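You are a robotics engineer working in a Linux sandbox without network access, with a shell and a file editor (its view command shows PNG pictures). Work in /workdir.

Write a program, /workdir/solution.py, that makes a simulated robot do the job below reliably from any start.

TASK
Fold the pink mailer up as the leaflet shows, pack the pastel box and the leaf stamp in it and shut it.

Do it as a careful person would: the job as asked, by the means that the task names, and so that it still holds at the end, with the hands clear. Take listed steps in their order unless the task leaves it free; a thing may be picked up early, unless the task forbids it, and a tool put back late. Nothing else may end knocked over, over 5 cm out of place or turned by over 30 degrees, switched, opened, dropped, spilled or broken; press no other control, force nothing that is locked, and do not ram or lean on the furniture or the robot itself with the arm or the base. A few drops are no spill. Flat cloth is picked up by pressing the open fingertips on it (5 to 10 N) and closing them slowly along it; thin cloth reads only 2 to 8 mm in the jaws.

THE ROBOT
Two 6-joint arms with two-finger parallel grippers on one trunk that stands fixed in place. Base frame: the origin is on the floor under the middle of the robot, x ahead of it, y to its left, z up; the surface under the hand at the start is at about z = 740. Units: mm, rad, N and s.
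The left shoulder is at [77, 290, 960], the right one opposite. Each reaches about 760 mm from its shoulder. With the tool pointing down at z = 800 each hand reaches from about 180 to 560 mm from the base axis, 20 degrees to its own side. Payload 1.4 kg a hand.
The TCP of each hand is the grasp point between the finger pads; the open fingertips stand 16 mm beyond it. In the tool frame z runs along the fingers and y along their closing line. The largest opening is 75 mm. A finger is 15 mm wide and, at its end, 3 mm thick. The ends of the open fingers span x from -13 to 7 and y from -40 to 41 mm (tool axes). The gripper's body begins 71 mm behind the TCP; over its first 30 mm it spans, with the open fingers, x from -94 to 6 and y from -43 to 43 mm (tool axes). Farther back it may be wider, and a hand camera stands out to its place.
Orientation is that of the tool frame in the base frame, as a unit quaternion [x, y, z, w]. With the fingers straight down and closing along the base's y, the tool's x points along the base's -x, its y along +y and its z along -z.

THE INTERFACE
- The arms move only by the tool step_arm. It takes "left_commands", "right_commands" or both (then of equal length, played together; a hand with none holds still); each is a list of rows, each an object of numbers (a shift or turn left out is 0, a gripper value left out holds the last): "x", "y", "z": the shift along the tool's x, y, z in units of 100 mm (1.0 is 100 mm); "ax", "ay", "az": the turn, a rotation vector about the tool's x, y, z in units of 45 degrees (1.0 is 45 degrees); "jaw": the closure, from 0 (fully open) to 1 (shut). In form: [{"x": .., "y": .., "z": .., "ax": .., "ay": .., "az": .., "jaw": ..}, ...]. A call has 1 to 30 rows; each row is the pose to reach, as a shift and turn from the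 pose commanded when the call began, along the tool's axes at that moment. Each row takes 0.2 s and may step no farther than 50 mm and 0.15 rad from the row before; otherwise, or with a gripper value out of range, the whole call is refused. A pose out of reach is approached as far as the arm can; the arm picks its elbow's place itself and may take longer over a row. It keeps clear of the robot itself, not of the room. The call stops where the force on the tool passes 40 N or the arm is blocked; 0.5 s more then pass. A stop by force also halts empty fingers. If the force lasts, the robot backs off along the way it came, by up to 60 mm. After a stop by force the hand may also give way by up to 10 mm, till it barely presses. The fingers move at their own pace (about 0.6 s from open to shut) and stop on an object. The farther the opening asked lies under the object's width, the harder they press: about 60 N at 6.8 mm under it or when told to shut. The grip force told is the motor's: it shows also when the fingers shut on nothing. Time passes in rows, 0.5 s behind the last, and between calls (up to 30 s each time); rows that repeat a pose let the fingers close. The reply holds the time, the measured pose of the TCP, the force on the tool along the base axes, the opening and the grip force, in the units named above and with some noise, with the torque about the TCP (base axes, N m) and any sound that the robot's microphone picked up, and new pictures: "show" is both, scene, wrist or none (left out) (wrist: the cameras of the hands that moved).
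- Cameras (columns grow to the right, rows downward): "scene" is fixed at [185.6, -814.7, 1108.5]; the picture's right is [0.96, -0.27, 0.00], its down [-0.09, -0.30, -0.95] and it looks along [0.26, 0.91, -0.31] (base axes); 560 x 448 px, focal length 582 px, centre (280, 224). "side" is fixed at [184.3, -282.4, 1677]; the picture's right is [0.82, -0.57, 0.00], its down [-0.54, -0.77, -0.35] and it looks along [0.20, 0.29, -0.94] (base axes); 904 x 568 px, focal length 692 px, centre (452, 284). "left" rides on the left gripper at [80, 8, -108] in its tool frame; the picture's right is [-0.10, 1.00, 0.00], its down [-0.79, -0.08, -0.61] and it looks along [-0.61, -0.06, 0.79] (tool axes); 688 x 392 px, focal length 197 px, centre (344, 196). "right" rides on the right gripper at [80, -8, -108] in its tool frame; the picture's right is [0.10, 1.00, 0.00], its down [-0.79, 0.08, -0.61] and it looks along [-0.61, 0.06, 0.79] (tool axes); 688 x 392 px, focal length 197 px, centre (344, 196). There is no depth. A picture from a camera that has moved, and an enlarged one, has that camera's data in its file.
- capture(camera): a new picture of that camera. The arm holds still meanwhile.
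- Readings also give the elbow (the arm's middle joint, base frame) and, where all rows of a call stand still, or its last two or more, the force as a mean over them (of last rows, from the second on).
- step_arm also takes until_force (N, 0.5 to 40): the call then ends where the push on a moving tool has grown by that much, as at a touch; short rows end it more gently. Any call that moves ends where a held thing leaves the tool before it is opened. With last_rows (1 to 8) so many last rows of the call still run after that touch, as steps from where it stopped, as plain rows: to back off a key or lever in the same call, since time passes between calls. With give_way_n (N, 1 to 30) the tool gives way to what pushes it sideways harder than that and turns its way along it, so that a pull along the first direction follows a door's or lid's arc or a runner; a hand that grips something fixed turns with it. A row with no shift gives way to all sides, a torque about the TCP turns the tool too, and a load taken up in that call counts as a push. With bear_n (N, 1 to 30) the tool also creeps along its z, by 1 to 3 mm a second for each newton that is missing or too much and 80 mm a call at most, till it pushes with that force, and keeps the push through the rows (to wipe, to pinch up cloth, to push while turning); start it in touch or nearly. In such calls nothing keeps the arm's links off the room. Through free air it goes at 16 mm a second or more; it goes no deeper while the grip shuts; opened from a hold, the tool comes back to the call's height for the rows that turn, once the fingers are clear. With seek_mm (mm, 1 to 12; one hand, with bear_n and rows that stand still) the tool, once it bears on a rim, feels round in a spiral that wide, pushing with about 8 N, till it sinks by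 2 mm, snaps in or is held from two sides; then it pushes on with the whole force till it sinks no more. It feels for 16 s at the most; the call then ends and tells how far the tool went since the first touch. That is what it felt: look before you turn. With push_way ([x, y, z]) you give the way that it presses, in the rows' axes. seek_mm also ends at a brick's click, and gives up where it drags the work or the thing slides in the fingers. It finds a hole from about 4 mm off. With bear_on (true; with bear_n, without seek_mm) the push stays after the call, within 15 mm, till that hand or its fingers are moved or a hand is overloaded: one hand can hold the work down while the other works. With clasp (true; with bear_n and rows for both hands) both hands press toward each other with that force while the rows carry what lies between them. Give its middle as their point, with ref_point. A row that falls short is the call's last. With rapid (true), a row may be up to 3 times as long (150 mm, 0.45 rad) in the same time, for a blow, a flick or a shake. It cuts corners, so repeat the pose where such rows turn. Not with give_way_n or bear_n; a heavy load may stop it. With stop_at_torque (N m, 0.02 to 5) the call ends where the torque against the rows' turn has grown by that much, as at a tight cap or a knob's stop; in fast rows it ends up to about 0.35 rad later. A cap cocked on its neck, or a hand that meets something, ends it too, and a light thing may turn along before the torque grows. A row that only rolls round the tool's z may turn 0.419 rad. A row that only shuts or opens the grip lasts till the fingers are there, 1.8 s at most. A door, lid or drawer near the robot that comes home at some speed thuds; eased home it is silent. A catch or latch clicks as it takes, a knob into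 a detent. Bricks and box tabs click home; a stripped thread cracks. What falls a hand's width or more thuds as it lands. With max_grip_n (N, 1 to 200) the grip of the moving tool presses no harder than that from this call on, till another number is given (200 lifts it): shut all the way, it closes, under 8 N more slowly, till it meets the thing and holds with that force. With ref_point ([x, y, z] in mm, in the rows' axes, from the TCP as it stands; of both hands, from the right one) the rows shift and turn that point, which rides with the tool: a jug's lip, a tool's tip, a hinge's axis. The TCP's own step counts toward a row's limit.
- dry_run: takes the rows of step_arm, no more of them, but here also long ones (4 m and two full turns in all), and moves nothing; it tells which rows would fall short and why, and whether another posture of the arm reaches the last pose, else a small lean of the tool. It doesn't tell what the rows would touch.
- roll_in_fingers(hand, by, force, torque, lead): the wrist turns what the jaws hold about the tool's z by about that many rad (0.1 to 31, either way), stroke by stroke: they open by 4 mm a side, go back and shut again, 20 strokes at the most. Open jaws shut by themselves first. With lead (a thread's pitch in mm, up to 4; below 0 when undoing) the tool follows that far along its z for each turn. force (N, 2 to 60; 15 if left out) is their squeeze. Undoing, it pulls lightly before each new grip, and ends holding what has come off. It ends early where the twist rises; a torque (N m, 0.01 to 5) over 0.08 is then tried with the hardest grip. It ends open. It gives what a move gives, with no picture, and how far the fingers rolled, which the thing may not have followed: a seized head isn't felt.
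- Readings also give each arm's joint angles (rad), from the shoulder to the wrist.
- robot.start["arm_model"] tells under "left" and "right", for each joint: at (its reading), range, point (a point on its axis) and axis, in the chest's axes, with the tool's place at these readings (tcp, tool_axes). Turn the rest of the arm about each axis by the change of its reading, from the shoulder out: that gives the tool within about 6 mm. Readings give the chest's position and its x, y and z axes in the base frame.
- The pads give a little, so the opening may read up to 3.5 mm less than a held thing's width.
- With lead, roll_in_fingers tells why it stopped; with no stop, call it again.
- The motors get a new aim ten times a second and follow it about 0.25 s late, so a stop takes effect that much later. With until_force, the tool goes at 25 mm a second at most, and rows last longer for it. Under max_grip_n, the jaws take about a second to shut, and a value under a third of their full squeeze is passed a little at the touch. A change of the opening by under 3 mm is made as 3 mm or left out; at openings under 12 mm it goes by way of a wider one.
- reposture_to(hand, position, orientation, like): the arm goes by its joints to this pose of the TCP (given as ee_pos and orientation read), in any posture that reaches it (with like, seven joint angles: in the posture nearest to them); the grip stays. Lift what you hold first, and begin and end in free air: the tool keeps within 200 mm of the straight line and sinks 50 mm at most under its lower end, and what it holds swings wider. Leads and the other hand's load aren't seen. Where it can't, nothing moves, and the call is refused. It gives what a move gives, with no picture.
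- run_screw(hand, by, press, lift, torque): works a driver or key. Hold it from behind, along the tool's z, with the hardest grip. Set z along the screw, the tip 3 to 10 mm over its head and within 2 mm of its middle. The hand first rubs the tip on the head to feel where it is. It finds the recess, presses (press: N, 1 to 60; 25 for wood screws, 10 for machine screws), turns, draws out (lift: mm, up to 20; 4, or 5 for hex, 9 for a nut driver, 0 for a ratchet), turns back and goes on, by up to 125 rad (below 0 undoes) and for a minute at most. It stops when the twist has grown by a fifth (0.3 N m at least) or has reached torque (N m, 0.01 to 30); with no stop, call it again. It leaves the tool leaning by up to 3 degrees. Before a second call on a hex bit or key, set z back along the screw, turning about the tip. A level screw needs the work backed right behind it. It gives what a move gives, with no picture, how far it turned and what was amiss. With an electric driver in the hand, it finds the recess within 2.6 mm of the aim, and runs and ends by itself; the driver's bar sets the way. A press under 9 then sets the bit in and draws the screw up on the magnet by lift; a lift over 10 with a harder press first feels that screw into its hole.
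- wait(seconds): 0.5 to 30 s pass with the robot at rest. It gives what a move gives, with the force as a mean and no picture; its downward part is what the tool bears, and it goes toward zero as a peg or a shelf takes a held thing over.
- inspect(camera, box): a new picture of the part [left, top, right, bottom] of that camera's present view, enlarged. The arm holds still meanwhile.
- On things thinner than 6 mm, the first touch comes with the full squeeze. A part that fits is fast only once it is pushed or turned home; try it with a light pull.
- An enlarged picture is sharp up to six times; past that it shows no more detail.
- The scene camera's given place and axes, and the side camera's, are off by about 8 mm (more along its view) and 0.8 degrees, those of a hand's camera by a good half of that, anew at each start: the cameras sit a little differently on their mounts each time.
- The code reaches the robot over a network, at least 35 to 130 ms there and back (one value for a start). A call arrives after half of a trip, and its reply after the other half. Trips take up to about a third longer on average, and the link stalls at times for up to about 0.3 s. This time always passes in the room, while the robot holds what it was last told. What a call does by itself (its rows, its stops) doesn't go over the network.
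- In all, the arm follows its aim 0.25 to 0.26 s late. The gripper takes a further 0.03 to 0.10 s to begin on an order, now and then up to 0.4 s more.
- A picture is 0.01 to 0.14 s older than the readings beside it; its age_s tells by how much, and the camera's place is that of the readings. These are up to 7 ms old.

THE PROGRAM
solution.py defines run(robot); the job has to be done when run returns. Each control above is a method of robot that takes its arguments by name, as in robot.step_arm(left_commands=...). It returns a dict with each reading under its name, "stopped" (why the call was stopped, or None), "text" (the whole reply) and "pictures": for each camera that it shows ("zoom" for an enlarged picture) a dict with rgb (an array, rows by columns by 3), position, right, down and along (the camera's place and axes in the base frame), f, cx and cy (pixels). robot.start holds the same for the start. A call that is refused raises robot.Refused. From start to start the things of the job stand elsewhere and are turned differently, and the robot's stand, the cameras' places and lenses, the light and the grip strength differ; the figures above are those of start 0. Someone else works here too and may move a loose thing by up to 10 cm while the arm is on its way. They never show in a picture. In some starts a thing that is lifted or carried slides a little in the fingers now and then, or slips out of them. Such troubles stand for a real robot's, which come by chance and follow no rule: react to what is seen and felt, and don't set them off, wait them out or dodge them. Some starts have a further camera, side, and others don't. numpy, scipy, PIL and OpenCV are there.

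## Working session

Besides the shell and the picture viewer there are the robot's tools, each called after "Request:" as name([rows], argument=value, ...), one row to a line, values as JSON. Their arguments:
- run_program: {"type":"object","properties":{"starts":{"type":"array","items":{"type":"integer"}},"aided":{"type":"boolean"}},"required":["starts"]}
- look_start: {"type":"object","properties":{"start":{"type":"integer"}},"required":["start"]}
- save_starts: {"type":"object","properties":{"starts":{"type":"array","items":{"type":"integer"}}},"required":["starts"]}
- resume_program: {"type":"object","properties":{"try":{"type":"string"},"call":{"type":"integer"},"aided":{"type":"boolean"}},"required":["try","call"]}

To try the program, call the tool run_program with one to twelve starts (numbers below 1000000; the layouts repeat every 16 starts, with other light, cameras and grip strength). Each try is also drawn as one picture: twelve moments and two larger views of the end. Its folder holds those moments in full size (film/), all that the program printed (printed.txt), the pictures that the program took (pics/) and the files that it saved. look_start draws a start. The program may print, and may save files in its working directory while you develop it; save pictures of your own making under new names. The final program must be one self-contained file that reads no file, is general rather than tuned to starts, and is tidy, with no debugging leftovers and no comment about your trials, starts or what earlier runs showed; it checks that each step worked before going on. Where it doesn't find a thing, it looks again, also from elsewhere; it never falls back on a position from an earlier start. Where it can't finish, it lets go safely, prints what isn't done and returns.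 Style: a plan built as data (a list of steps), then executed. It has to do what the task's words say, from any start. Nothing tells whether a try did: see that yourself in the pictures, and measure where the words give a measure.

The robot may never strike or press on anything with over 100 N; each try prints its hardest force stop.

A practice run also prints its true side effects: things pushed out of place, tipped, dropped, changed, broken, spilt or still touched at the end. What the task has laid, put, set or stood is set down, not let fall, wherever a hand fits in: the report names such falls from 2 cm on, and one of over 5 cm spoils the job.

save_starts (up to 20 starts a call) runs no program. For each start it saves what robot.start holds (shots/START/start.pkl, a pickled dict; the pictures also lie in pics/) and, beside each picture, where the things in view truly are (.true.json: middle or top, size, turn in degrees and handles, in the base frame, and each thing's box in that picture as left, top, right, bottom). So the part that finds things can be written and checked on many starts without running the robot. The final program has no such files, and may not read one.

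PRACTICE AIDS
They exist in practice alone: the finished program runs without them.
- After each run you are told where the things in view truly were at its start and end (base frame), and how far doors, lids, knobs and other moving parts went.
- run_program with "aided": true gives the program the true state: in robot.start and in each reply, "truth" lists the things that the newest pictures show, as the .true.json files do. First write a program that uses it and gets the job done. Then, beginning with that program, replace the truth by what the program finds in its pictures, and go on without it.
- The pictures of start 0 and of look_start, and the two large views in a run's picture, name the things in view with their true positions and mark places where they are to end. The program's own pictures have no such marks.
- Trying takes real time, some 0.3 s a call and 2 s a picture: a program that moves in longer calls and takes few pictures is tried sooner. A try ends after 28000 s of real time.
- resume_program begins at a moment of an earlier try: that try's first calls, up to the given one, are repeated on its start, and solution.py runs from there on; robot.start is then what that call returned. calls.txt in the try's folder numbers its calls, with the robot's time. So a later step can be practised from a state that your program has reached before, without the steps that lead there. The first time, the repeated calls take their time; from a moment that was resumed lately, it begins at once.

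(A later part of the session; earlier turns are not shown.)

```bash
cd /workdir && cat dev/a_geom.py dev/b_arm.py dev/c_pic.py
```

```text
import math
from dataclasses import astuple, dataclass

import cv2
import numpy as np
from scipy.optimize import least_squares
from scipy.spatial.transform import Rotation

# ----------------------------------------------------------------------------------------------
# Geometry (mm; angles in degrees unless they are joint angles)
# ----------------------------------------------------------------------------------------------
DEG = math.pi / 180
TABLE = 740.0
DOWN = np.diag([-1.0, 1.0, -1.0])
SIDE = {"left": 1, "right": -1}
OTHER = {"left": "right", "right": "left"}
UP, ZERO = np.array([0.0, 0.0, 1.0]), np.zeros(3)


def vec(*values):
    return np.array(values, float)


def unit(v):
    return v / (np.linalg.norm(v, axis=-1, keepdims=True) + 1e-12)


def rot(v):
    """Rotation matrix of a rotation vector (rad)."""
    return cv2.Rodrigues(np.asarray(v, float))[0]


def rotvec(R):
    return Rotation.from_matrix(R).as_rotvec()


def rx(a):
    c, s = math.cos(a), math.sin(a)
    return np.array([[1, 0, 0], [0, c, -s], [0, s, c]])


def ry(a):
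    c, s = math.cos(a), math.sin(a)
    return np.array([[c, 0, s], [0, 1, 0], [-s, 0, c]])


def rz(a):
    c, s = math.cos(a), math.sin(a)
    return np.array([[c, -s, 0], [s, c, 0], [0, 0, 1]])


def attitude(roll=0.0, ahead=0.0, left=0.0):
    """Tool axes: fingers down, their flared side turned `roll` to the left of straight ahead,
    then tilted so that the tips point `ahead` degrees forward and `left` degrees to the left."""
    return rot(vec(left, -ahead, 0) * DEG) @ rz(roll * DEG) @ DOWN


def table_of(keys, *columns):
    """A function that reads each column at a key, in between its rows too."""
    return lambda key: [float(np.interp(key, keys, column)) for column in columns]


class Trouble(Exception):
    """A step cannot be finished."""


# ----------------------------------------------------------------------------------------------
# Arms
# ----------------------------------------------------------------------------------------------
WRIST_TO_TCP = vec(44, 0, 166.8)
TCP_TO_TIP = vec(-1, 0, 16)
TIP_CORNER = vec(5.2, 0, 15.7)      # the corner of the shut fingers that their camera sees
JOINT_LOW = vec(-2.58, -1.53, 0.05, -1.535, 0.04, -2.055)
JOINT_HIGH = vec(3.0, 2.05, 3.05, 1.535, 3.1, 2.055)
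PLAY = vec(0.2, 0.08, 0.08, 0.05, 0.1, 0.07) * DEG
FRICTION = vec(0.3, 0.95, 0.8, 0.55, 0.55, 0.5) * DEG
STIFFNESS = vec(80, 80, 80, 11, 10, 10)     # N m per rad
LENS = {"left": (vec(79.8, 7.8, -108.3), rot([-0.49557, -0.54752, 1.6019])),
        "right": (vec(79.8, -7.8, -108.3), rot([-0.53341, -0.48375, 1.41611]))}


def forward(side, q):
    """TCP pose at the joint angles q."""
    turn, pitch = rz(-side * q[0]), ry(q[1] + q[2] + q[3])
    wrist = rx(-side * (q[4] - math.pi / 2)) @ rz(-side * q[5])
    p = (vec(20, 0, 0) + ry(q[1]) @ vec(0, 0, 264) + ry(q[1] + q[2]) @ vec(-60, 0, 245)
         + pitch @ (vec(0, 0, 73.5) + wrist @ WRIST_TO_TCP))
    return vec(60, 300 * side, 960) + turn @ p, turn @ pitch @ wrist


def inverse(side, p, R):
    """Joint angles of a TCP pose, or None beyond the arm's length."""
    w = p - R @ WRIST_TO_TCP - vec(60, 300 * side, 960)
    heading = math.atan2(w[1], w[0])
    M = rz(-heading) @ R
    pitch = math.atan2(M[0, 2], M[2, 2]) % (2 * math.pi)
    r, z = math.hypot(w[0], w[1]) - 20 - 73.5 * math.sin(pitch), w[2] - 73.5 * math.cos(pitch)
    fore = math.hypot(60, 245)
    c = (r * r + z * z - 264 ** 2 - fore ** 2) / (2 * 264 * fore)
    if abs(c) > 1:
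        return None
    bend = math.acos(c)
    shoulder = math.atan2(r, z) - math.atan2(fore * math.sin(bend), 264 + fore * c)
    elbow = bend + math.atan2(60, 245)
    return vec(-side * heading, shoulder, elbow, pitch - shoulder - elbow,
               math.pi / 2 + side * math.asin(np.clip(M[1, 2], -1, 1)),
               -side * math.atan2(M[1, 0], M[1, 1]))


def strain(side, q, point, force):
    """How far the joints must be commanded beyond q for a point of the tool to push with `force`."""
    def place(q):
        p, R = forward(side, q)
        return p + R @ point
    if not force.any():
        return np.zeros(6)
    return np.array([(place(q + 1e-3 * e) - place(q)) @ force for e in np.eye(6)]) / STIFFNESS


def tip_depth(R, opening=0.0):
    """How far the lowest point of the fingertips lies under their middle."""
    return 5.0 * abs(R[2, 0]) + (1.5 + opening / 2) * abs(R[2, 1]) + 1 - abs(R[2, 2])


def sag(q):
    """How much gravity loads each joint, as a share of the shoulder's full load."""
    upper, fore, hand = math.sin(q[1]), math.sin(q[1] + q[2] - 0.24), math.sin(q[1] + q[2] + q[3])
    return vec(0, 0.8 * upper + 0.45 * fore + 0.12 * hand, 0.45 * fore + 0.12 * hand, 0.24 * hand, 0, 0)


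@dataclass
class Aim:
    """A waypoint of a hand. What is left out stays as it was."""
    p: np.ndarray = None        # the end of the working finger's pad
    R: np.ndarray = None
    gap: float = None           # between the pads
    push: np.ndarray = None     # N, at p
    finger: float = None        # which one works: -1 or 1 along the tool's y, 0 for their middle
    shut: bool = None           # the jaws squeeze what keeps them `gap` apart

    def after(self, last):
        aim = Aim(*(old if new is None else new for old, new in zip(astuple(last), astuple(self))))
        if self.p is None:
            aim.p = last.p + last.R[:, 1] * (aim.finger - last.finger) * last.gap / 2
        return aim

    def middle(self):
        return self.p - self.R[:, 1] * self.finger * self.gap / 2

    def towards(self, other, t):
        """The aim a share t of the way to another one."""
        start = Aim(finger=other.finger).after(self)
        p, gap, push, finger = (a + t * (b - a) for a, b in (
            (start.p, other.p), (self.gap, other.gap), (self.push, other.push), (self.finger, other.finger)))
        R = self.R @ rot(t * rotvec(self.R.T @ other.R))
        return Aim(p + R[:, 1] * (finger - other.finger) * gap / 2, R, gap, push, finger, other.shut)


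class Arm:
    """One arm. Poses are those of the middle of the fingertips, as they truly stand.

    `errors` holds what the readings leave out: joint offsets (6), the shift (3) and tilt (2) of
    the arm's foot, the shift (3) and turn (3) of the camera on its mount, and the joints' sag."""

    SPREAD = np.r_[[3.0] * 6, 8, 8, 4, 0.4, 0.4, [4.0] * 3, [0.5] * 3, 0.6]

    def __init__(self, name):
        self.name, self.side = name, SIDE[name]
        self.errors = np.zeros(18)
        self.friction = FRICTION.copy()
        self.droop = np.zeros(6)
        self.way = np.zeros(6)       # the way each joint last moved, -1 to 1
        self.trim = np.zeros(6)      # extra joint command found by settling
        self.q = self.sent = self.aim = self.wanted = None

    def foot(self, errors):
        tilt = rot(vec(errors[9], errors[10], 0) * DEG)
        base = vec(60, 300 * self.side, 919)
        return base - tilt @ base + errors[6:9], tilt

    def tip_at(self, q, way, errors):
        p, R = forward(self.side, q + (errors[:6] + errors[17] * sag(q)) * DEG - PLAY * way)
        shift, tilt = self.foot(errors)
        return shift + tilt @ (p + R @ TCP_TO_TIP), tilt @ R

    def lens_at(self, q, way, errors):
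        p, R = self.tip_at(q, way, errors)
        place, axes = LENS[self.name]
        return p + R @ (place - TCP_TO_TIP + errors[11:14]), R @ rot(errors[14:17] * DEG) @ axes

    def tip(self):
        return self.tip_at(self.q, self.way, self.errors)

    def joints_for(self, p, R):
        shift, tilt = self.foot(self.errors)
        q = inverse(self.side, tilt.T @ (p - R @ TCP_TO_TIP - shift), tilt.T @ R)
        if q is None:
            return None
        q = q - self.errors[:6] * DEG
        return q - self.errors[17] * sag(q) * DEG

    def room(self, p, R):
        """How far (rad) a pose is from the nearest joint limit or from a stretched elbow."""
        q = self.joints_for(p, R)
        return -1.0 if q is None else min((q - JOINT_LOW).min(), (JOINT_HIGH - q).min(), q[2] - 0.4)

    def read(self, reply):
        q = np.delete(np.array(reply[self.name + "_joint angles"], float), 2)
        self.q, self.width = q, reply[self.name + "_gripper_width"]
        self.force = np.array(reply[self.name + "_ft_force"], float)

    def command(self, aim):
        """The row to send for an aim: it leads each joint by its friction and by the push."""
        if self.room(aim.middle(), aim.R) < -0.1:
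            raise Trouble(f"the {self.name} hand cannot reach {np.round(aim.p)}")
        q = self.joints_for(aim.middle(), aim.R)
        step = (q - self.wanted) / (0.12 * DEG)
        way = np.clip(self.way + step, -1, 1)
        self.trim *= np.exp(-np.abs(step) / 30) * (np.abs(way - self.way) < 0.5)
        self.way, self.wanted, self.aim = way, q, aim
        return self.lead()

    def lead(self):
        aim = self.aim
        q = (self.wanted + self.way * (self.friction + PLAY) + self.droop + self.trim
             + strain(self.side, self.wanted, TCP_TO_TIP + vec(0, aim.finger * aim.gap / 2, 0), aim.push))
        return *forward(self.side, np.clip(q, JOINT_LOW, JOINT_HIGH)), 0.0 if aim.shut else aim.gap

    def lag(self):
        return self.wanted + self.way * PLAY - self.q

    def felt(self):
        """The force that the working finger exerts, from how far the joints are held back."""
        point = TCP_TO_TIP + vec(0, self.aim.finger * self.aim.gap / 2, 0)
        give = np.array([strain(self.side, self.q, point, e) for e in np.eye(3)]).T
        return self.aim.push + np.linalg.lstsq(give / FRICTION[:, None],
                                               (self.lag() + self.trim) / FRICTION, rcond=None)[0]

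    def learn_friction(self, ways, lags):
        """Correct the lead from how far the joints lagged after moves in free air."""
        for j in range(6):
            A = np.c_[ways[:, j], np.ones(len(ways))]
            more, bias = np.linalg.solve(A.T @ A + np.eye(2), A.T @ lags[:, j])
            self.friction[j] += more
            self.droop[j] += bias

    def recentre(self):
        """After new errors: the same joint angles now mean another pose."""
        self.aim = Aim(*self.tip_at(self.wanted, np.zeros(6), self.errors), finger=0).after(self.aim)


class Rig:
    """Both arms and the cameras."""

    def __init__(self, robot):
        self.robot = robot
        self.arms = {name: Arm(name) for name in SIDE}
        self.clicks = 0
        self.take(robot.start)
        for arm in self.arms.values():
            arm.aim = Aim(*arm.tip(), arm.width, np.zeros(3), 0, False)

    def call(self, control, **arguments):
        try:
            reply = getattr(self.robot, control)(**arguments)
        except self.robot.Refused as refusal:
            raise Trouble(f"{control} was refused: {refusal}")
        self.clicks += sum("click" in line for line in reply.get("text", "").splitlines() if "heard" in line)
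        return reply

    def take(self, reply):
        self.reply = reply
        for arm in self.arms.values():
            arm.read(reply)
        return reply

    def anchor(self, name, aim=None):
        """Go to an aim by the joints, which also makes the commanded pose known."""
        arm = self.arms[name]
        arm.aim = (aim or Aim(*arm.tip(), push=np.zeros(3), finger=0)).after(arm.aim)
        arm.wanted = arm.joints_for(arm.aim.middle(), arm.aim.R)
        arm.way, arm.trim = np.zeros(6), np.zeros(6)
        arm.sent = p, R = arm.lead()[:2]
        self.take(self.call("reposture_to", hand=name, position=p.tolist(),
                            orientation=Rotation.from_matrix(R).as_quat().tolist(),
                            like=np.insert(arm.wanted, 2, 0.0).tolist()))

    def move(self, paths, speed=30.0, hold=0, **options):
        """Run each hand through its aims, at `speed` mm a row. Two hands pass theirs together."""
        paths = {n: p if isinstance(p, list) else [p] for n, p in paths.items()}
        rows = {n: [] for n in paths}
        legs = max(len(p) for p in paths.values())
        for leg in range(legs):
            ends = {n: (self.arms[n].aim, (p[leg] if leg < len(p) else Aim()).after(self.arms[n].aim))
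                    for n, p in paths.items()}
            count = math.ceil(max(max(np.linalg.norm(b.middle() - a.middle()) / speed,
                                      np.linalg.norm(rotvec(a.R.T @ b.R)) / min(0.1, speed * 0.012),
                                      np.linalg.norm(b.push - a.push) / 4, 1) for a, b in ends.values()))
            shares = list(np.arange(1, count + 1) / count)
            if leg == legs - 1 and speed > 12:
                shares[-1:] = [1 - 0.45 / count, 1 - 0.15 / count, 1.0]
            for n, (a, b) in ends.items():
                rows[n] += [self.arms[n].command(a.towards(b, t)) for t in shares]
        return self.play({n: r + r[-1:] * hold for n, r in rows.items()}, **options)

    def play(self, rows, **options):
        """Send commanded TCP poses, halving steps that are too long for one row."""
        k, last = 0, {n: self.arms[n].sent for n in rows}
        while k < len(next(iter(rows.values()))):
            turns = {n: rotvec(last[n][1].T @ rows[n][k][1]) for n in rows}
            if any(np.linalg.norm(rows[n][k][0] - last[n][0]) > 48
                   or np.linalg.norm(turns[n]) > 0.145 for n in rows):
                for n in rows:
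                    rows[n].insert(k, ((last[n][0] + rows[n][k][0]) / 2,
                                       last[n][1] @ rot(turns[n] / 2), rows[n][k][2]))
            else:
                last, k = {n: rows[n][k] for n in rows}, k + 1
        size = math.ceil(k / math.ceil(k / 30))
        for first in range(0, k, size):
            commands = {}
            for n in rows:
                (p0, R0), part = self.arms[n].sent, rows[n][first:first + size]
                commands[n + "_commands"] = [
                    dict(zip(("x", "y", "z", "ax", "ay", "az", "jaw"),
                             map(float, (*(R0.T @ (p - p0) / 100), *(rotvec(R0.T @ R) / (45 * DEG)),
                                         np.clip(1 - opening / 75, 0, 1)))))
                    for p, R, opening in part]
                self.arms[n].sent = part[-1][:2]
            reply = self.take(self.call("step_arm", **commands, **options))
            if reply["stopped"] or "out of reach" in reply["text"]:
                raise Trouble(reply["stopped"] or "a pose is out of reach")
        return self.reply

    def wait(self, seconds):
        self.take(self.call("wait", seconds=seconds))

    def miss(self, name):
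        arm = self.arms[name]
        return arm.tip()[0] - arm.aim.middle()

    def settle(self, *names, within=0.8):
        """In free air, take out what is left between the wanted and the measured joint angles."""
        for _ in range(4):
            late = [self.arms[n] for n in names if np.linalg.norm(self.miss(n)) > within]
            if not late:
                return
            for arm in late:
                lag = arm.lag()
                off = np.abs(lag) > 0.07 * DEG
                back = off & (lag * arm.way < 0)
                arm.trim = np.where(back, -np.sign(lag) * 0.15 * arm.friction,
                                    arm.trim + off * np.clip(lag, -DEG, DEG))
                arm.way = np.where(back, np.sign(lag), arm.way)
            self.play({arm.name: [arm.lead()] for arm in late})


# ----------------------------------------------------------------------------------------------
# Pictures
# ----------------------------------------------------------------------------------------------
PINK, GREEN = vec(0.35, 0.0), vec(-0.13, -0.21)     # log(R/G), log(B/G) in neutral light


def sample(image, xy):
    return cv2.remap(image, xy[..., 0].astype(np.float32), xy[..., 1].astype(np.float32),
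                     cv2.INTER_LINEAR, borderMode=cv2.BORDER_CONSTANT, borderValue=0)


def chroma(rgb):
    logs = np.log(rgb + 4)
    return logs[..., [0, 2]] - logs[..., 1:2]


def colour_cast(rgb):
    """The shift of chroma that best explains a picture as pink card on the green top."""
    smooth = cv2.GaussianBlur(rgb.astype(np.float32), (0, 0), 1.2)
    ab = chroma(smooth)[(smooth.max(-1) > 50) & (smooth.max(-1) < 245)]
    counts = np.histogram2d(ab[:, 0], ab[:, 1], 200, [[-1, 1], [-1, 1]])[0].astype(np.float32)
    counts = cv2.GaussianBlur(counts, (0, 0), 1.5)
    shifts = np.stack(np.meshgrid(np.arange(-0.2, 0.3, 0.005), np.arange(-0.2, 0.2, 0.005)), -1)
    score = np.prod([sample(counts, (shifts + c)[..., ::-1] * 100 + 99.5) + 1
                     for c in (PINK, GREEN)], axis=0)
    return shifts.reshape(-1, 2)[score.argmax()]


class Picture:
    """A picture with its camera's pose, and masks of what is pink card and green top."""

    def __init__(self, data, cast, camera):
        self.camera, self.rgb = camera, data["rgb"]
        self.p = np.array(data["position"], float)
        U, _, V = np.linalg.svd(np.array([data["right"], data["down"], data["along"]], float).T)
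        self.R, self.f, self.c = U @ V, data["f"], vec(data["cx"], data["cy"]) - 0.5
        self.smooth = cv2.GaussianBlur(self.rgb.astype(np.float32), (0, 0), 0.7)
        self.smooth *= np.exp(-vec(cast[0], 0, cast[1])).astype(np.float32)
        self.ab, self.light = chroma(self.smooth), self.smooth.max(-1)
        a, b = self.ab[..., 0], self.ab[..., 1]
        self.pink = (a > 0.2) & (a < 0.8) & (np.abs(b) < 0.14) & (self.light > 35)
        self.green = (a < -0.02) & (a > -0.3) & (b < -0.09) & (b > -0.35) & (self.light > 20)
        self.ground = self.pink | self.green

    def project(self, X, p=None, R=None):
        Y = (X - (self.p if p is None else p)) @ (self.R if R is None else R)
        return self.c + self.f * Y[..., :2] / np.maximum(Y[..., 2:], 1)

    def on_plane(self, xy, z):
        rays = np.concatenate([(xy - self.c) / self.f, np.ones(xy.shape[:-1] + (1,))], -1) @ self.R.T
        return self.p + rays * ((z - self.p[2]) / rays[..., 2:])

    def from_above(self, image, corner, size, step, z):
        """`image` laid on the plane at height z: rows go along x and columns along y."""
        x, y = np.meshgrid(corner[0] + step * np.arange(size[0]),
                           corner[1] + step * np.arange(size[1]), indexing="ij")
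        X = np.stack([x, y, np.full_like(x, z, float)], -1)
        xy = np.where(((X - self.p) @ self.R[:, 2] > 5)[..., None], self.project(X), -9)
        return sample(image.astype(np.float32), np.clip(xy, -9, 3000))

    def rims(self, xy, normal, reach, card=True):
        """Along each normal, the offset (px) of the nearest step from pink card out to the green
        top, or else from anything else out to either of them."""
        t = np.arange(-reach - 3, reach + 3.01, 0.5)
        line = np.clip(xy[:, None] + normal[:, None] * t[None, :, None], -9, 3000)
        if card:
            inner, outer, level = self.pink, self.green, self.smooth[..., 0] - 1.05 * self.smooth[..., 1]
        else:
            inner, outer = ~self.ground, self.ground
            level = cv2.GaussianBlur(inner.astype(np.float32), (0, 0), 1.0)
        inner, outer, level = (sample(m.astype(np.float32), line) for m in (inner, outer, level))
        slope, t = level[:, 5:-7] - level[:, 7:-5], t[6:-6]
        score = slope * ((inner[:, :-12] > 0.5) & (outer[:, 12:] > 0.5)) * (1 - 0.5 * np.abs(t) / (reach + 1))
        return peak(score, slope, t)

    def cover(self, body, scale=1):
        """The mask of what a body covers in this picture, `scale` times as fine."""
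        mask = np.zeros(np.multiply(self.light.shape, scale), np.uint8)
        for shift, axes, outline, height in body.slabs():
            low, high = (np.int32(8 * scale * np.clip(self.project(
                shift + outline @ axes[:, :2].T + z * axes[:, 2]), -3000, 3000)) for z in (0, height))
            for face in [low, high, *np.stack([low, np.roll(low, 1, 0), np.roll(high, 1, 0), high], 1)]:
                cv2.fillPoly(mask, [face], 1, shift=3)
        return mask


def peak(score, curve, t):
    """Per row: where (in t) the score is highest, refined on the curve, and whether it is > 0."""
    i, k = np.arange(len(score)), score.argmax(1)
    before, after = curve[i, np.maximum(k - 1, 0)], curve[i, np.minimum(k + 1, len(t) - 1)]
    bend = np.minimum(before - 2 * curve[i, k] + after, -1e-6)
    return t[k] + (t[1] - t[0]) * np.clip(0.5 * (before - after) / bend, -1, 1), score[i, k] > 0


def along_edges(outline, step=4.0, spare=1.5):
    """Points along a closed outline, with the direction of their edge."""
    points, ways = [], []
    for a, b in zip(outline, np.roll(outline, -1, 0)):
        length = np.linalg.norm(b - a)
        if length > 2 * spare + 1:
            n = max(1, int(length / step))
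            for t in (np.arange(n) + 0.5) / n:
                points.append(a + (b - a) * (spare + t * (length - 2 * spare)) / length)
                ways.append((b - a) / length)
    return np.array(points), np.array(ways)


def fit_outline(pictures, make, start, spread, card=True, reaches=(10, 6, 4, 3, 3)):
    """The numbers x for which the body make(x) has the outline seen in the pictures, starting
    from `start`, which is good to about `spread`. Also gives how many outline points agree."""
    x, agree = np.array(start, float), 0
    for reach in reaches:
        body = make(x)
        X, way = body.edges()
        matches = []
        for picture in pictures:
            xy = picture.project(X)
            normal = unit(picture.project(X + way) - xy) @ [[0, -1], [1, 0]]
            mask = picture.cover(body, 3)
            free = [(sample(mask, 3 * np.clip(xy[:, None] + k * normal[:, None] * vec(0.8, 2, 3.5)[:, None],
                                              -9, 3000)) == 0).all(1) for k in (1, -1)]
            normal[free[1]] *= -1
            index = np.flatnonzero((free[0] ^ free[1]) & ((X - picture.p) @ picture.R[:, 2] > 30))
            if len(index):
                offset, seen = picture.rims(xy[index], normal[index], reach, card)
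                index, offset = index[seen], offset[seen]
                matches.append((picture, index, normal[index], (xy[index] * normal[index]).sum(1) + offset))
        if sum(len(match[1]) for match in matches) < 12:
            return x, 0

        def gaps(x):
            X = make(x).edges()[0]
            return np.concatenate([(p.project(X[i]) * n).sum(1) - found for p, i, n, found in matches])

        r = gaps(x)
        J = np.array([gaps(x + 0.05 * e) - r for e in np.eye(len(x))]).T / 0.05
        prior, change = np.diag(4 / np.square(spread)), np.zeros(len(x))
        for _ in range(5):
            weight = 1 / (1 + ((r + J @ change) / max(0.8, reach / 4)) ** 2)
            change = -np.linalg.solve(J.T @ (J * weight[:, None]) + prior,
                                      J.T @ (weight * r) + prior @ (x - start))
        x, agree = x + change, int((np.abs(r + J @ change) < 1.5).sum())
    return x, agree


def best_match(votes, step, outline, turns, ring):
    """Score, map cell and turn at which an outline has the most votes in it and the fewest in a
    ring round it."""
    half = int((np.linalg.norm(outline, axis=1).max() + ring) / step) + 1
    best = (-1.0, (0, 0), 0.0)
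    for turn in turns:
        shape = np.zeros((2 * half + 1,) * 2, np.float32)
        corners = outline @ rz(turn * DEG)[:2, :2].T / step + half
        cv2.fillPoly(shape, [np.int32(np.round(corners[:, ::-1]))], 1)
        wider = cv2.dilate(shape, np.ones((2 * round(ring / step) + 1,) * 2))
        score = cv2.filter2D(votes, -1, 2 * shape - wider, borderType=cv2.BORDER_CONSTANT) / wider.sum()
        if score.max() > best[0]:
            best = score.max(), np.unravel_index(score.argmax(), score.shape), turn
    return best
```

```bash
cd /workdir && cat dev/d_flat.py dev/e_model.py dev/f_things.py dev/h_job.py
```

```text
# ----------------------------------------------------------------------------------------------
# The flat blank: finding it, and calibrating the cameras and the arms on its outline
# ----------------------------------------------------------------------------------------------
# The mailer's frame: origin on the table under the middle of its floor, u to the lid, v to the left.
CARD = 3.0
HALF_OUTLINE = [
    (-101.7, 0), (-103.2, 5.5), (-107.2, 9.5), (-112.5, 11), (-112.5, 85.6), (-110.7, 85.6),
    (-109, 108), (-95, 133), (-58, 133), (-54.8, 130), (-54.8, 92), (-53, 92), (-53, 150.3),
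    (-49, 150.3), (-46, 215.7), (-9.5, 215.7), (-8, 218.5), (8, 218.5), (9.5, 215.7), (46, 215.7),
    (49, 150.3), (53, 150.3), (53, 92), (54.8, 92), (54.8, 130), (58, 133), (95, 133), (109, 108),
    (110.7, 85.6), (112.7, 85.6), (112.7, 78), (115, 78), (116.5, 88), (122, 100), (131, 110),
    (143, 120), (157.5, 129.5), (188, 129.5), (206, 78), (212.7, 78), (212.7, 73), (245, 73),
    (253.5, 71.3), (260.7, 66.5), (265.5, 59.4), (267.2, 51)]
OUTLINE = np.array(HALF_OUTLINE + [(u, -v) for u, v in HALF_OUTLINE[:0:-1]])
RIM, RIM_WAY = along_edges(OUTLINE)
MAP_CORNER, MAP_STEP, MAP_SIZE = vec(-100, -700), 4.0, (300, 350)


def find_blank(pictures, near=None):
    """Rough pose (x, y, turn) of the flat blank, and the share of it that was seen to fit."""
    votes = sum(p.from_above(p.pink * 1.0 - p.green, MAP_CORNER, MAP_SIZE, MAP_STEP, TABLE + CARD)
                for p in pictures).clip(-1, 1)
    turns = np.arange(-90, 91, 3) if near is None else near[2] + np.arange(-12, 13, 2)
    share, cell, turn = best_match(votes, MAP_STEP, OUTLINE, turns, 20)
    return vec(*(MAP_CORNER + MAP_STEP * np.array(cell)), turn), share


def fit_camera(picture, pose, reaches=(25, 15, 8, 5, 3, 3)):
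    """The camera pose that lays the outline of the flat blank (at `pose`) on the picture.
    Returns place, axes, the weight matrix of the fit and the number of points that agree."""
    turn = rz(pose[2] * DEG)
    X = np.c_[RIM, np.zeros(len(RIM))] @ turn.T + vec(pose[0], pose[1], 0)
    way = np.c_[RIM_WAY, np.zeros(len(RIM))] @ turn.T
    out = np.cross([0, 0, 1], way)
    p, R = picture.p, picture.R
    for reach in reaches:
        X[:, 2] = TABLE + np.where(((p - X) * out).sum(1) > 0, 0.3, CARD - 0.3)
        xy = picture.project(X, p, R)
        normal = unit(picture.project(X + way, p, R) - xy) @ [[0, -1], [1, 0]]
        normal *= np.sign(((picture.project(X + out, p, R) - xy) * normal).sum(1))[:, None]
        offset, seen = picture.rims(xy, normal, reach)
        seen &= (X - p) @ R[:, 2] > 20
        if seen.sum() < 30:
            return p, R, np.zeros((6, 6)), 0
        found = (xy + normal * offset[:, None])[seen]

        def gaps(d):
            return ((picture.project(X[seen], p + d[:3], rot(d[3:] * DEG) @ R) - found)
                    * normal[seen]).sum(1)

        for _ in range(4):
            r = gaps(np.zeros(6))
            J = np.array([gaps(0.01 * e) - r for e in np.eye(6)]).T / 0.01
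            weight = 1 / (1 + (r / max(0.5, reach / 4)) ** 2)
            H = J.T @ (J * weight[:, None])
            d = -np.linalg.solve(H + 0.01 * np.eye(6), J.T @ (weight * r))
            p, R = p + d[:3], rot(d[3:] * DEG) @ R
    return p, R, H, int((np.abs(r) < 1).sum())


def placed(pose):
    """Origin and axes of the mailer's frame at a pose (x, y, turn)."""
    return vec(pose[0], pose[1], TABLE), rz(pose[2] * DEG)


def camera_on_blank(picture, near):
    """The camera's place and axes in the frame of the flat blank, or None."""
    pose, share = find_blank([picture], near)
    if share < 0.2:
        return None
    p, R, weights, agree = fit_camera(picture, pose)
    if agree < 90 or np.linalg.eigvalsh(weights)[0] < (0.1 if picture.camera in SIDE else 0):
        return None
    origin, axes = placed(pose)
    return axes.T @ (p - origin), axes.T @ R


def fingertip_ray(picture, name):
    """The direction (camera axes) of the shut fingers' tip, from an enlarged picture of it over
    the card; None if it isn't clear."""
    axes = LENS[name][1]
    red = cv2.GaussianBlur(picture.smooth[..., 0] - picture.smooth[..., 1], (0, 0), 1.2)
    card, finger = cv2.dilate(red, np.ones((17, 17))), cv2.erode(red, np.ones((17, 17)))
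    dark = (red < 15) | ((finger < 15) & (red < (card + finger) / 2))
    dark = cv2.morphologyEx((dark & ~picture.green).astype(np.uint8), cv2.MORPH_OPEN, np.ones((7, 7)))
    count, labels, stats, _ = cv2.connectedComponentsWithStats(dark)
    if count < 2:
        return None
    y, x = np.nonzero(labels == 1 + stats[1:, cv2.CC_STAT_AREA].argmax())
    rays = np.c_[(np.c_[x, y] - picture.c) / picture.f, np.ones(len(x))] @ axes.T
    outward, across = (rays[:, :2] / rays[:, 2:]).T
    cap = across[outward > outward.max() - 0.012]
    if not 0.02 < np.ptp(cap) < 0.06:
        return None
    return unit(axes.T @ vec(outward.max(), cap.mean(), 1))


def fit_arms(arms, pose, views, rays, touches):
    """Both arms' errors and the blank's pose, from views (hand, joints, way, camera place, axes),
    fingertip rays by hand, and touches on the card (hand, joints, way).
    Returns the pose and each view's misfit at the fingertips (mm)."""
    def errors(x, name):
        return x[3:].reshape(2, -1)[0 if name == "left" else 1]

    def view_gaps(x):
        origin, axes = placed(x[:3])
        rows = []
        for name, q, way, p, R in views:
            place, lens = LENS[name]
            p0, R0 = arms[name].lens_at(q, way, errors(x, name))
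            at_tip = origin + axes @ p - p0 + (axes @ R - R0) @ lens.T @ (TCP_TO_TIP - place)
            rows.append(np.r_[at_tip / 0.5, rotvec(axes @ R @ R0.T) / (0.12 * DEG)])
        return np.array(rows)

    def gaps(x):
        rows = [view_gaps(x).ravel(), x[3:] / np.tile(Arm.SPREAD, 2)]
        for name, ray in rays.items():
            e, (place, lens) = errors(x, name), LENS[name]
            rows.append(np.cross(rot(e[14:17] * DEG) @ lens @ ray, TIP_CORNER - place - e[11:14]) / 0.2)
        for name, q, way in touches:
            p, R = arms[name].tip_at(q, way, errors(x, name))
            rows.append([(p[2] - tip_depth(R) - TABLE - CARD) / 0.15])
        return np.concatenate(rows)

    x = least_squares(gaps, np.r_[pose, arms["left"].errors, arms["right"].errors], max_nfev=8).x
    x = least_squares(gaps, x, loss="soft_l1", f_scale=2.0, max_nfev=15).x
    for name, arm in arms.items():
        arm.errors = errors(x, name)
    return x[:3], 0.5 * np.linalg.norm(view_gaps(x)[:, :3], axis=1)


# ----------------------------------------------------------------------------------------------
# The mailer as hinged panels
# ----------------------------------------------------------------------------------------------
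def mirrored(half):
    return half + [(u, -v) for u, v in half[::-1]]


def list_panels():
    """Name: (parent, a point of the hinge, the way out from it, outline), all as on the flat blank."""
    panels = {
        "floor": (None, (0, 0), (1, 0), mirrored([(-51.6, 88.3), (51.6, 88.3)])),
        "front": ("floor", (-51.6, 0), (-1, 0), mirrored(
            [(-102, 2.5), (-107.2, 9.5), (-112.5, 11), (-112.5, 85.6), (-51.6, 85.6)])),
        "back": ("floor", (51.6, 0), (1, 0), mirrored([(51.6, 85.6), (112.4, 85.6)])),
        "lid": ("back", (112.4, 0), (1, 0), mirrored([(112.4, 78), (212.2, 78)])),
        "tuck": ("lid", (212.2, 0), (1, 0), mirrored(
            [(212.2, 73), (245, 73), (253.5, 71.3), (260.7, 66.5), (265.5, 59.4), (267.2, 51)]))}
    ear = [(54.8, 85), (54.8, 130), (58, 133), (95, 133), (109, 108), (110.7, 85)]
    for hand, s in SIDE.items():
        for name, parent, v, outline in (
                ("front ear", "front", 85, [(-u, v) for u, v in ear]),
                ("back ear", "back", 85, ear),
                ("wing", "lid", 77, [(115, 77), (116.5, 88), (122, 100), (131, 110), (143, 120),
                                     (157.5, 129.5), (188, 129.5), (206, 77)]),
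                ("outer wall", "floor", 88.3, [(-53, 88.3), (-53, 149.3), (53, 149.3), (53, 88.3)]),
                ("wall top", hand + " outer wall", 149.3, [(-49, 149.3), (-49, 156.1), (49, 156.1), (49, 149.3)]),
                ("inner wall", hand + " wall top", 156.1, [(-49, 156.1), (-46, 215.7), (-9.5, 215.7), (-8, 218.5),
                                                           (8, 218.5), (9.5, 215.7), (46, 215.7), (49, 156.1)])):
            panels[f"{hand} {name}"] = (parent, (np.mean(outline, 0)[0], s * v), (0, s),
                                        [(u, s * v) for u, v in outline])
    return {name: (*panel[:3], np.array(panel[3], float)) for name, panel in panels.items()}


PANELS = list_panels()
PANEL_EDGES = {name: along_edges(panel[3], 5.0) for name, panel in PANELS.items()}


class Mailer:
    """Where the mailer stands (x, y, turn) and how far each panel is folded."""

    def __init__(self, pose, folds=None):
        self.pose = np.array(pose, float)
        self.folds = {name: 0.0 for name in PANELS if name != "floor"} | (folds or {})
        self.origin, self.axes = placed(self.pose)
        self.frames = {"floor": (self.origin, self.axes)}

    def folded(self, folds):
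        return Mailer(self.pose, self.folds | folds)

    def frame(self, name):
        """Shift and turn that take a point of the flat blank to where its panel has it now."""
        if name not in self.frames:
            parent, hinge, out, _ = PANELS[name]
            shift, axes = self.frame(parent)
            pivot, turn = vec(*hinge, CARD / 2), rot(vec(out[1], -out[0], 0) * self.folds[name] * DEG)
            self.frames[name] = shift + axes @ (pivot - turn @ pivot), axes @ turn
        return self.frames[name]

    def at(self, u, v, z, panel="floor"):
        shift, axes = self.frame(panel)
        return shift + axes @ vec(u, v, z)

    def way(self, u, v, z, panel="floor"):
        return self.frame(panel)[1] @ vec(u, v, z)

    def local(self, point):
        return (point - self.origin) @ self.axes

    def turned(self, roll=0.0, ahead=0.0, left=0.0):
        return self.axes @ attitude(roll, ahead, left)

    def slabs(self):
        return [(*self.frame(name), panel[3], CARD) for name, panel in PANELS.items()]

    def edges(self):
        rows = [(shift + points @ axes[:, :2].T + z * axes[:, 2], ways @ axes[:, :2].T)
                for name, (points, ways) in PANEL_EDGES.items()
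                for shift, axes in [self.frame(name)] for z in (0.3, CARD - 0.3)]
        return [np.concatenate(column) for column in zip(*rows)]


def hangs_on(name, hinges):
    return name is not None and (name in hinges or hangs_on(PANELS[name][0], hinges))


def search_pose(pictures, box, loose, reach):
    """The pose within `reach` at which most of the panels that don't hang on a `loose` hinge are
    seen as pink."""
    points = np.concatenate([
        [box.local(box.at(*(0.9 * point + 0.1 * PANELS[name][3].mean(0)), CARD / 2, name)) for point in points[::3]]
        for name, (points, _) in PANEL_EDGES.items() if not hangs_on(name, loose)])
    best = box.pose
    for span, turn, count in ((reach, min(reach / 2, 36), 21), (reach / 7, 4, 9)):
        steps = np.linspace(-1, 1, count)
        shifts = np.stack(np.meshgrid(steps, steps, [0.0]), -1).reshape(-1, 3) * span
        scored = []
        for angle in best[2] + turn * steps[::2]:
            X = (points @ rz(angle * DEG).T + vec(*best[:2], TABLE))[None] + shifts[:, None]
            score = sum(sample(p.pink - 2 * p.green.astype(np.float32), np.clip(p.project(X), -9, 3000)).mean(1)
                        for p in pictures) / len(pictures)
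            score -= 2e-4 * (np.linalg.norm(shifts[:, :2] + best[:2] - box.pose[:2], axis=1) + abs(angle - box.pose[2]))
            scored.append((score.max(), *(best[:2] + shifts[score.argmax(), :2]), angle))
        best = vec(*max(scored)[1:])
    return best


def mismatch(pictures, box):
    """How badly a state of the mailer fits the pictures; only differences count."""
    total = 0.0
    for p in pictures:
        mask = p.cover(box) > 0
        pixel = (np.linalg.norm(box.origin - p.p) / p.f) ** 2
        total += pixel * (0.2 * mask.sum() + 0.8 * p.green[mask].sum() - 1.2 * p.pink[mask].sum())
    return total / len(pictures)


def fit_mailer(pictures, box, choices, reach):
    """The mailer's state from pictures, starting from `box`. `choices` holds lists of folds, of
    each of which one is the case. Gives None unless the result fits well."""
    def refine(box, spreads):
        names = list(spreads)

        def make(x):
            return Mailer(x[:3], box.folds | dict(zip(names, x[3:])))
        x, agree = fit_outline(pictures, make, np.r_[box.pose, [box.folds[n] for n in names]],
                               np.r_[20, 20, 10, list(spreads.values())])
        return make(x), agree

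    loose = {name for options in choices for name in options[0]}
    box = Mailer(search_pose(pictures, box, loose, reach), box.folds)
    for _ in range(2 if choices else 1):
        for options in choices:
            box = min((box.folded(folds) for folds in [{}, *options]), key=lambda other: (
                mismatch(pictures, other) + 0.6 * sum(abs(other.folds[n] - box.folds[n]) for n in options[0])))
        box, agree = refine(box, {n: 6.0 if n in loose else 2.0 for n, angle in box.folds.items()
                                  if n in loose or hangs_on(n, {k for k, a in box.folds.items() if abs(a) > 5})})
    inside = [(p, cv2.erode(p.cover(box), np.ones((5, 5))) > 0) for p in pictures]
    pink, green = (sum(getattr(p, colour)[mask].sum() for p, mask in inside) for colour in ("pink", "green"))
    return box if agree > 60 and green < 0.05 * pink else None


# ----------------------------------------------------------------------------------------------
# The things to pack, and the free part of the table
# ----------------------------------------------------------------------------------------------
SIZES = {"pastel box": (96, 52, 18), "leaf stamp": (62, 44, 18)}


def rectangle(length, width):
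    return np.array([(-1, -1), (-1, 1), (1, 1), (1, -1)]) * (length / 2, width / 2)


class Thing:
    """A block with its middle at (x, y), its length turned by `turn` and its foot at height z."""

    def __init__(self, name, pose, z=TABLE):
        self.name, self.pose, self.z = name, np.array(pose, float), z
        self.length, self.width, self.height = SIZES[name]
        self.outline = rectangle(self.length, self.width)
        self.foot, self.axes = vec(*pose[:2], z), rz(pose[2] * DEG)

    def slabs(self):
        return [(self.foot, self.axes, self.outline, self.height)]

    def edges(self):
        points, ways = along_edges(self.outline, 3.0)
        X = [np.c_[points, np.full(len(points), z)] for z in (0, self.height)]
        X += [np.c_[self.outline, np.full(4, z)] for z in np.arange(3, self.height - 2, 3)]
        way = [np.c_[ways, np.zeros(len(ways))]] * 2 + [np.tile(UP, (4, 1))] * (len(X) - 2)
        return self.foot + np.concatenate(X) @ self.axes.T, np.concatenate(way) @ self.axes.T


def colours_of(name, picture):
    """Masks of the colours of a thing's top: all of them, and the one that marks it out."""
    a, b = picture.ab[..., 0], picture.ab[..., 1]
    bright = picture.light > 0.7 * np.median(picture.light[picture.ground]) if picture.ground.any() else a > 9
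    if name == "leaf stamp":
        tan = (a > 0.04) & (a < 0.5) & (b > -0.56) & (b < -0.24) & (picture.light > 40)
        return tan, (a < -0.15) & (b < -0.1) & ~picture.green | tan
    blue = (b > 0.22) & (picture.light > 30)
    return ~picture.ground & (bright | blue), blue


def find_thing(name, pictures, z=TABLE, near=None, reach=0.0):
    """A thing standing at height z, anywhere or within `reach` of a point; None if it isn't seen."""
    length, width, height = SIZES[name]
    corner, size, step = (MAP_CORNER, MAP_SIZE, MAP_STEP) if near is None else (
        near[:2] - reach - 80, (int(reach + 80),) * 2, 2.0)
    found = []
    for picture in pictures:
        own, mark = colours_of(name, picture)
        own, mark, ground = (picture.from_above(m, corner, size, step, z + height) for m in (own, mark, picture.ground))
        window = (round(44 / step),) * 2
        votes = own * (cv2.blur(mark, (2 * window[0],) * 2) > 0.02) - ground
        hollow = cv2.dilate((cv2.blur(mark, window) > 0.05).astype(np.uint8), np.ones(window))
        score, cell, turn = best_match(np.where(hollow > 0, votes, np.minimum(votes, 0)), step,
                                       rectangle(length, width), np.arange(0, 180, 10), 16)
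        thing = Thing(name, vec(*(corner + step * np.array(cell)), turn), z)
        inside = picture.cover(thing) > 0
        if score > 0.55 and inside.any() and colours_of(name, picture)[0][inside].mean() > 0.4:
            found.append((score, thing))
    for _, thing in sorted(found, key=lambda match: -match[0]):
        pose, agree = fit_outline(pictures, lambda x: Thing(name, x, z), thing.pose, (20, 20, 20), card=False)
        if agree > 35:
            return Thing(name, pose, z)
    return None


def footprint(shapes, margin=0.0):
    """The cells of the table's map under outlines, each given with its pose (x, y, turn)."""
    cells = np.zeros(MAP_SIZE, np.uint8)
    for outline, pose in shapes:
        corners = (outline @ rz(pose[2] * DEG)[:2, :2].T + pose[:2] - MAP_CORNER) / MAP_STEP
        cv2.fillPoly(cells, [np.int32(np.round(corners[:, ::-1]))], 1)
    return cv2.distanceTransform(1 - cells, cv2.DIST_L2, 3) * MAP_STEP <= margin


def free_table(pictures, shapes):
    """The cells that are seen as green top, or lie under the given outlines."""
    green = np.any([p.from_above(cv2.erode(p.green.astype(np.uint8), np.ones((3, 3))),
                                 MAP_CORNER, MAP_SIZE, MAP_STEP, TABLE) > 0.9 for p in pictures], 0)
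    green = cv2.morphologyEx(green.astype(np.uint8), cv2.MORPH_OPEN, np.ones((3, 3)))
    labels = cv2.connectedComponents(green | footprint(shapes, 14))[1]
    top = labels == np.bincount(labels[green > 0]).argmax()
    hull = np.zeros(MAP_SIZE, np.uint8)
    cv2.fillConvexPoly(hull, cv2.convexHull(cv2.findNonZero(green * top)), 1)
    return (cv2.morphologyEx(top.astype(np.uint8), cv2.MORPH_CLOSE, np.ones((7, 7))) & hull) > 0


# ----------------------------------------------------------------------------------------------
# The job
# ----------------------------------------------------------------------------------------------
# Looks at the flat blank for the left hand (mirrored for the right one):
# fingertips ahead of, beside and above the blank's middle; roll, tilt ahead, tilt inwards.
SURVEY = [(60, 90, 150, 0, 0, 0), (20, 30, 110, -45, 20, 10), (-10, -10, 130, -90, 5, 25),
          (-20, 60, 70, -100, -10, 5), (30, 20, 120, -125, 15, 10), (90, 30, 80, -20, 25, 30),
          (100, 90, 140, 35, 15, 10), (60, 130, 70, 10, -10, 20), (0, 70, 190, -60, 0, 30)]


class Job:
    def __init__(self, robot):
        self.rig = Rig(robot)
        self.arms = self.rig.arms
        self.casts = {name: colour_cast(data["rgb"]) for name, data in robot.start["pictures"].items()}
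        self.scene = robot.start["pictures"]["scene"]
        self.scene = Picture(self.scene, self.casts["scene"], "scene")
        self.pose = None

    # ---- looking ------------------------------------------------------------------------------
    def picture(self, camera, around=None, radius=0.0):
        """A new picture with its camera's calibrated pose, enlarged around a point if given."""
        if around is None:
            data = self.rig.call("capture", camera=camera)["pictures"][camera]
        else:
            x, y = self.scene.project(around)
            r = radius * self.scene.f / np.linalg.norm(around - self.scene.p)
            rows, columns = self.scene.rgb.shape[:2]
            box = np.clip([x - r, y - 0.8 * r, x + r, y + 0.8 * r], 0, [columns, rows] * 2)
            data = self.rig.call("inspect", camera=camera, box=[int(v) for v in box])["pictures"]["zoom"]
        picture = Picture(data, self.casts[camera], camera)
        if camera in self.arms:
            arm = self.arms[camera]
            place, axes = LENS[camera]
            arm.q = inverse(arm.side, picture.p - picture.R @ axes.T @ place, picture.R @ axes.T)
            picture.p, picture.R = arm.lens_at(arm.q, arm.way, arm.errors)
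        else:
            picture.p, picture.R = self.scene.p, self.scene.R
        return picture

    def rest_pose(self, name):
        side = SIDE[name]
        return Aim(vec(290, side * 330, 1000), attitude(-side * 30, 15), 0.0, np.zeros(3), 0, False)

    def rest(self, *names):
        self.rig.move({n: self.rest_pose(n) for n in names or SIDE}, speed=40)

    def calibrate(self):
        for name in SIDE:
            self.rig.anchor(name)
        self.rest()
        pose, share = find_blank([self.picture("scene")])
        views = []
        for name, side in SIDE.items():
            arm, lags = self.arms[name], []
            for ahead, beside, above, roll, forth, inwards in SURVEY:
                R = attitude(side * roll, forth, -side * inwards)
                p = vec(max(pose[0] + ahead, 300), pose[1] + side * beside, TABLE + above)
                while arm.room(p, R) < 0.08:
                    p += 0.1 * (vec(330, side * 170, p[2]) - p)
                    R = R @ rot(0.05 * rotvec(R.T @ attitude(-side * 40, 10, -side * 10)))
                self.rig.move({name: Aim(p, R)}, speed=40)
                picture = self.picture(name)
                seen = camera_on_blank(picture, pose)
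                lags.append((arm.way.copy(), arm.lag()))
                if seen:
                    views.append((name, arm.q, arm.way.copy(), *seen))
            arm.learn_friction(*map(np.array, zip(*lags)))
            self.note("friction", arm.friction / DEG * 10, arm.droop / DEG * 10)
            self.rest(name)
        self.pose, misfit = fit_arms(self.arms, pose, views, {}, [])
        self.note("pose", self.pose, misfit, *[a.errors for a in self.arms.values()])
        picture = self.picture("scene", vec(self.pose[0] + 50, self.pose[1], TABLE), 290)
        on_blank = camera_on_blank(picture, pose)
        rays, touches = {}, []
        for name, side in SIDE.items():
            arm = self.arms[name]
            arm.recentre()
            R = attitude(-side * 45, 8, -side * 8)
            spot = max((self.at(u, v, 0) for u in (-30, 0, 30) for v in (0, side * 40, side * 110)),
                       key=lambda p: min(arm.room(p, R), 0.3) - 0.001 * np.linalg.norm(p - self.at(0, 0, 0)))
            self.rig.move({name: [Aim(spot + vec(0, 0, 90), R), Aim(spot + vec(0, 0, 25))]})
            data = self.rig.call("inspect", camera=name, box=[290, 150, 400, 215])["pictures"]["zoom"]
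            ray = fingertip_ray(Picture(data, self.casts[name], name), name)
            if ray is not None:
                rays[name] = ray
            self.rig.move({name: Aim(spot + vec(0, 0, -9))}, speed=6)
            seen = camera_on_blank(self.picture(name), self.pose)
            self.note("touch", name, ray, arm.tip()[0] - spot, seen is not None)
            touches.append((name, arm.q, arm.way.copy()))
            if seen:
                views.append((name, arm.q, arm.way.copy(), *seen))
            self.rig.move({name: [Aim(spot + vec(0, 0, 90)), self.rest_pose(name)]}, speed=40)
        self.pose, misfit = fit_arms(self.arms, self.pose, views, rays, touches)
        self.note("pose", self.pose, misfit, *[a.errors for a in self.arms.values()])
        origin, axes = placed(self.pose)
        self.scene.p, self.scene.R = origin + axes @ on_blank[0], axes @ on_blank[1]
        for arm in self.arms.values():
            arm.recentre()

    def note(self, *words):
        pass

    def at(self, u, v, z):
        origin, axes = placed(self.pose)
        return origin + axes @ vec(u, v, z)

    def turned(self, roll=0.0, ahead=0.0, left=0.0):
        return rz(self.pose[2] * DEG) @ attitude(roll, ahead, left)
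```

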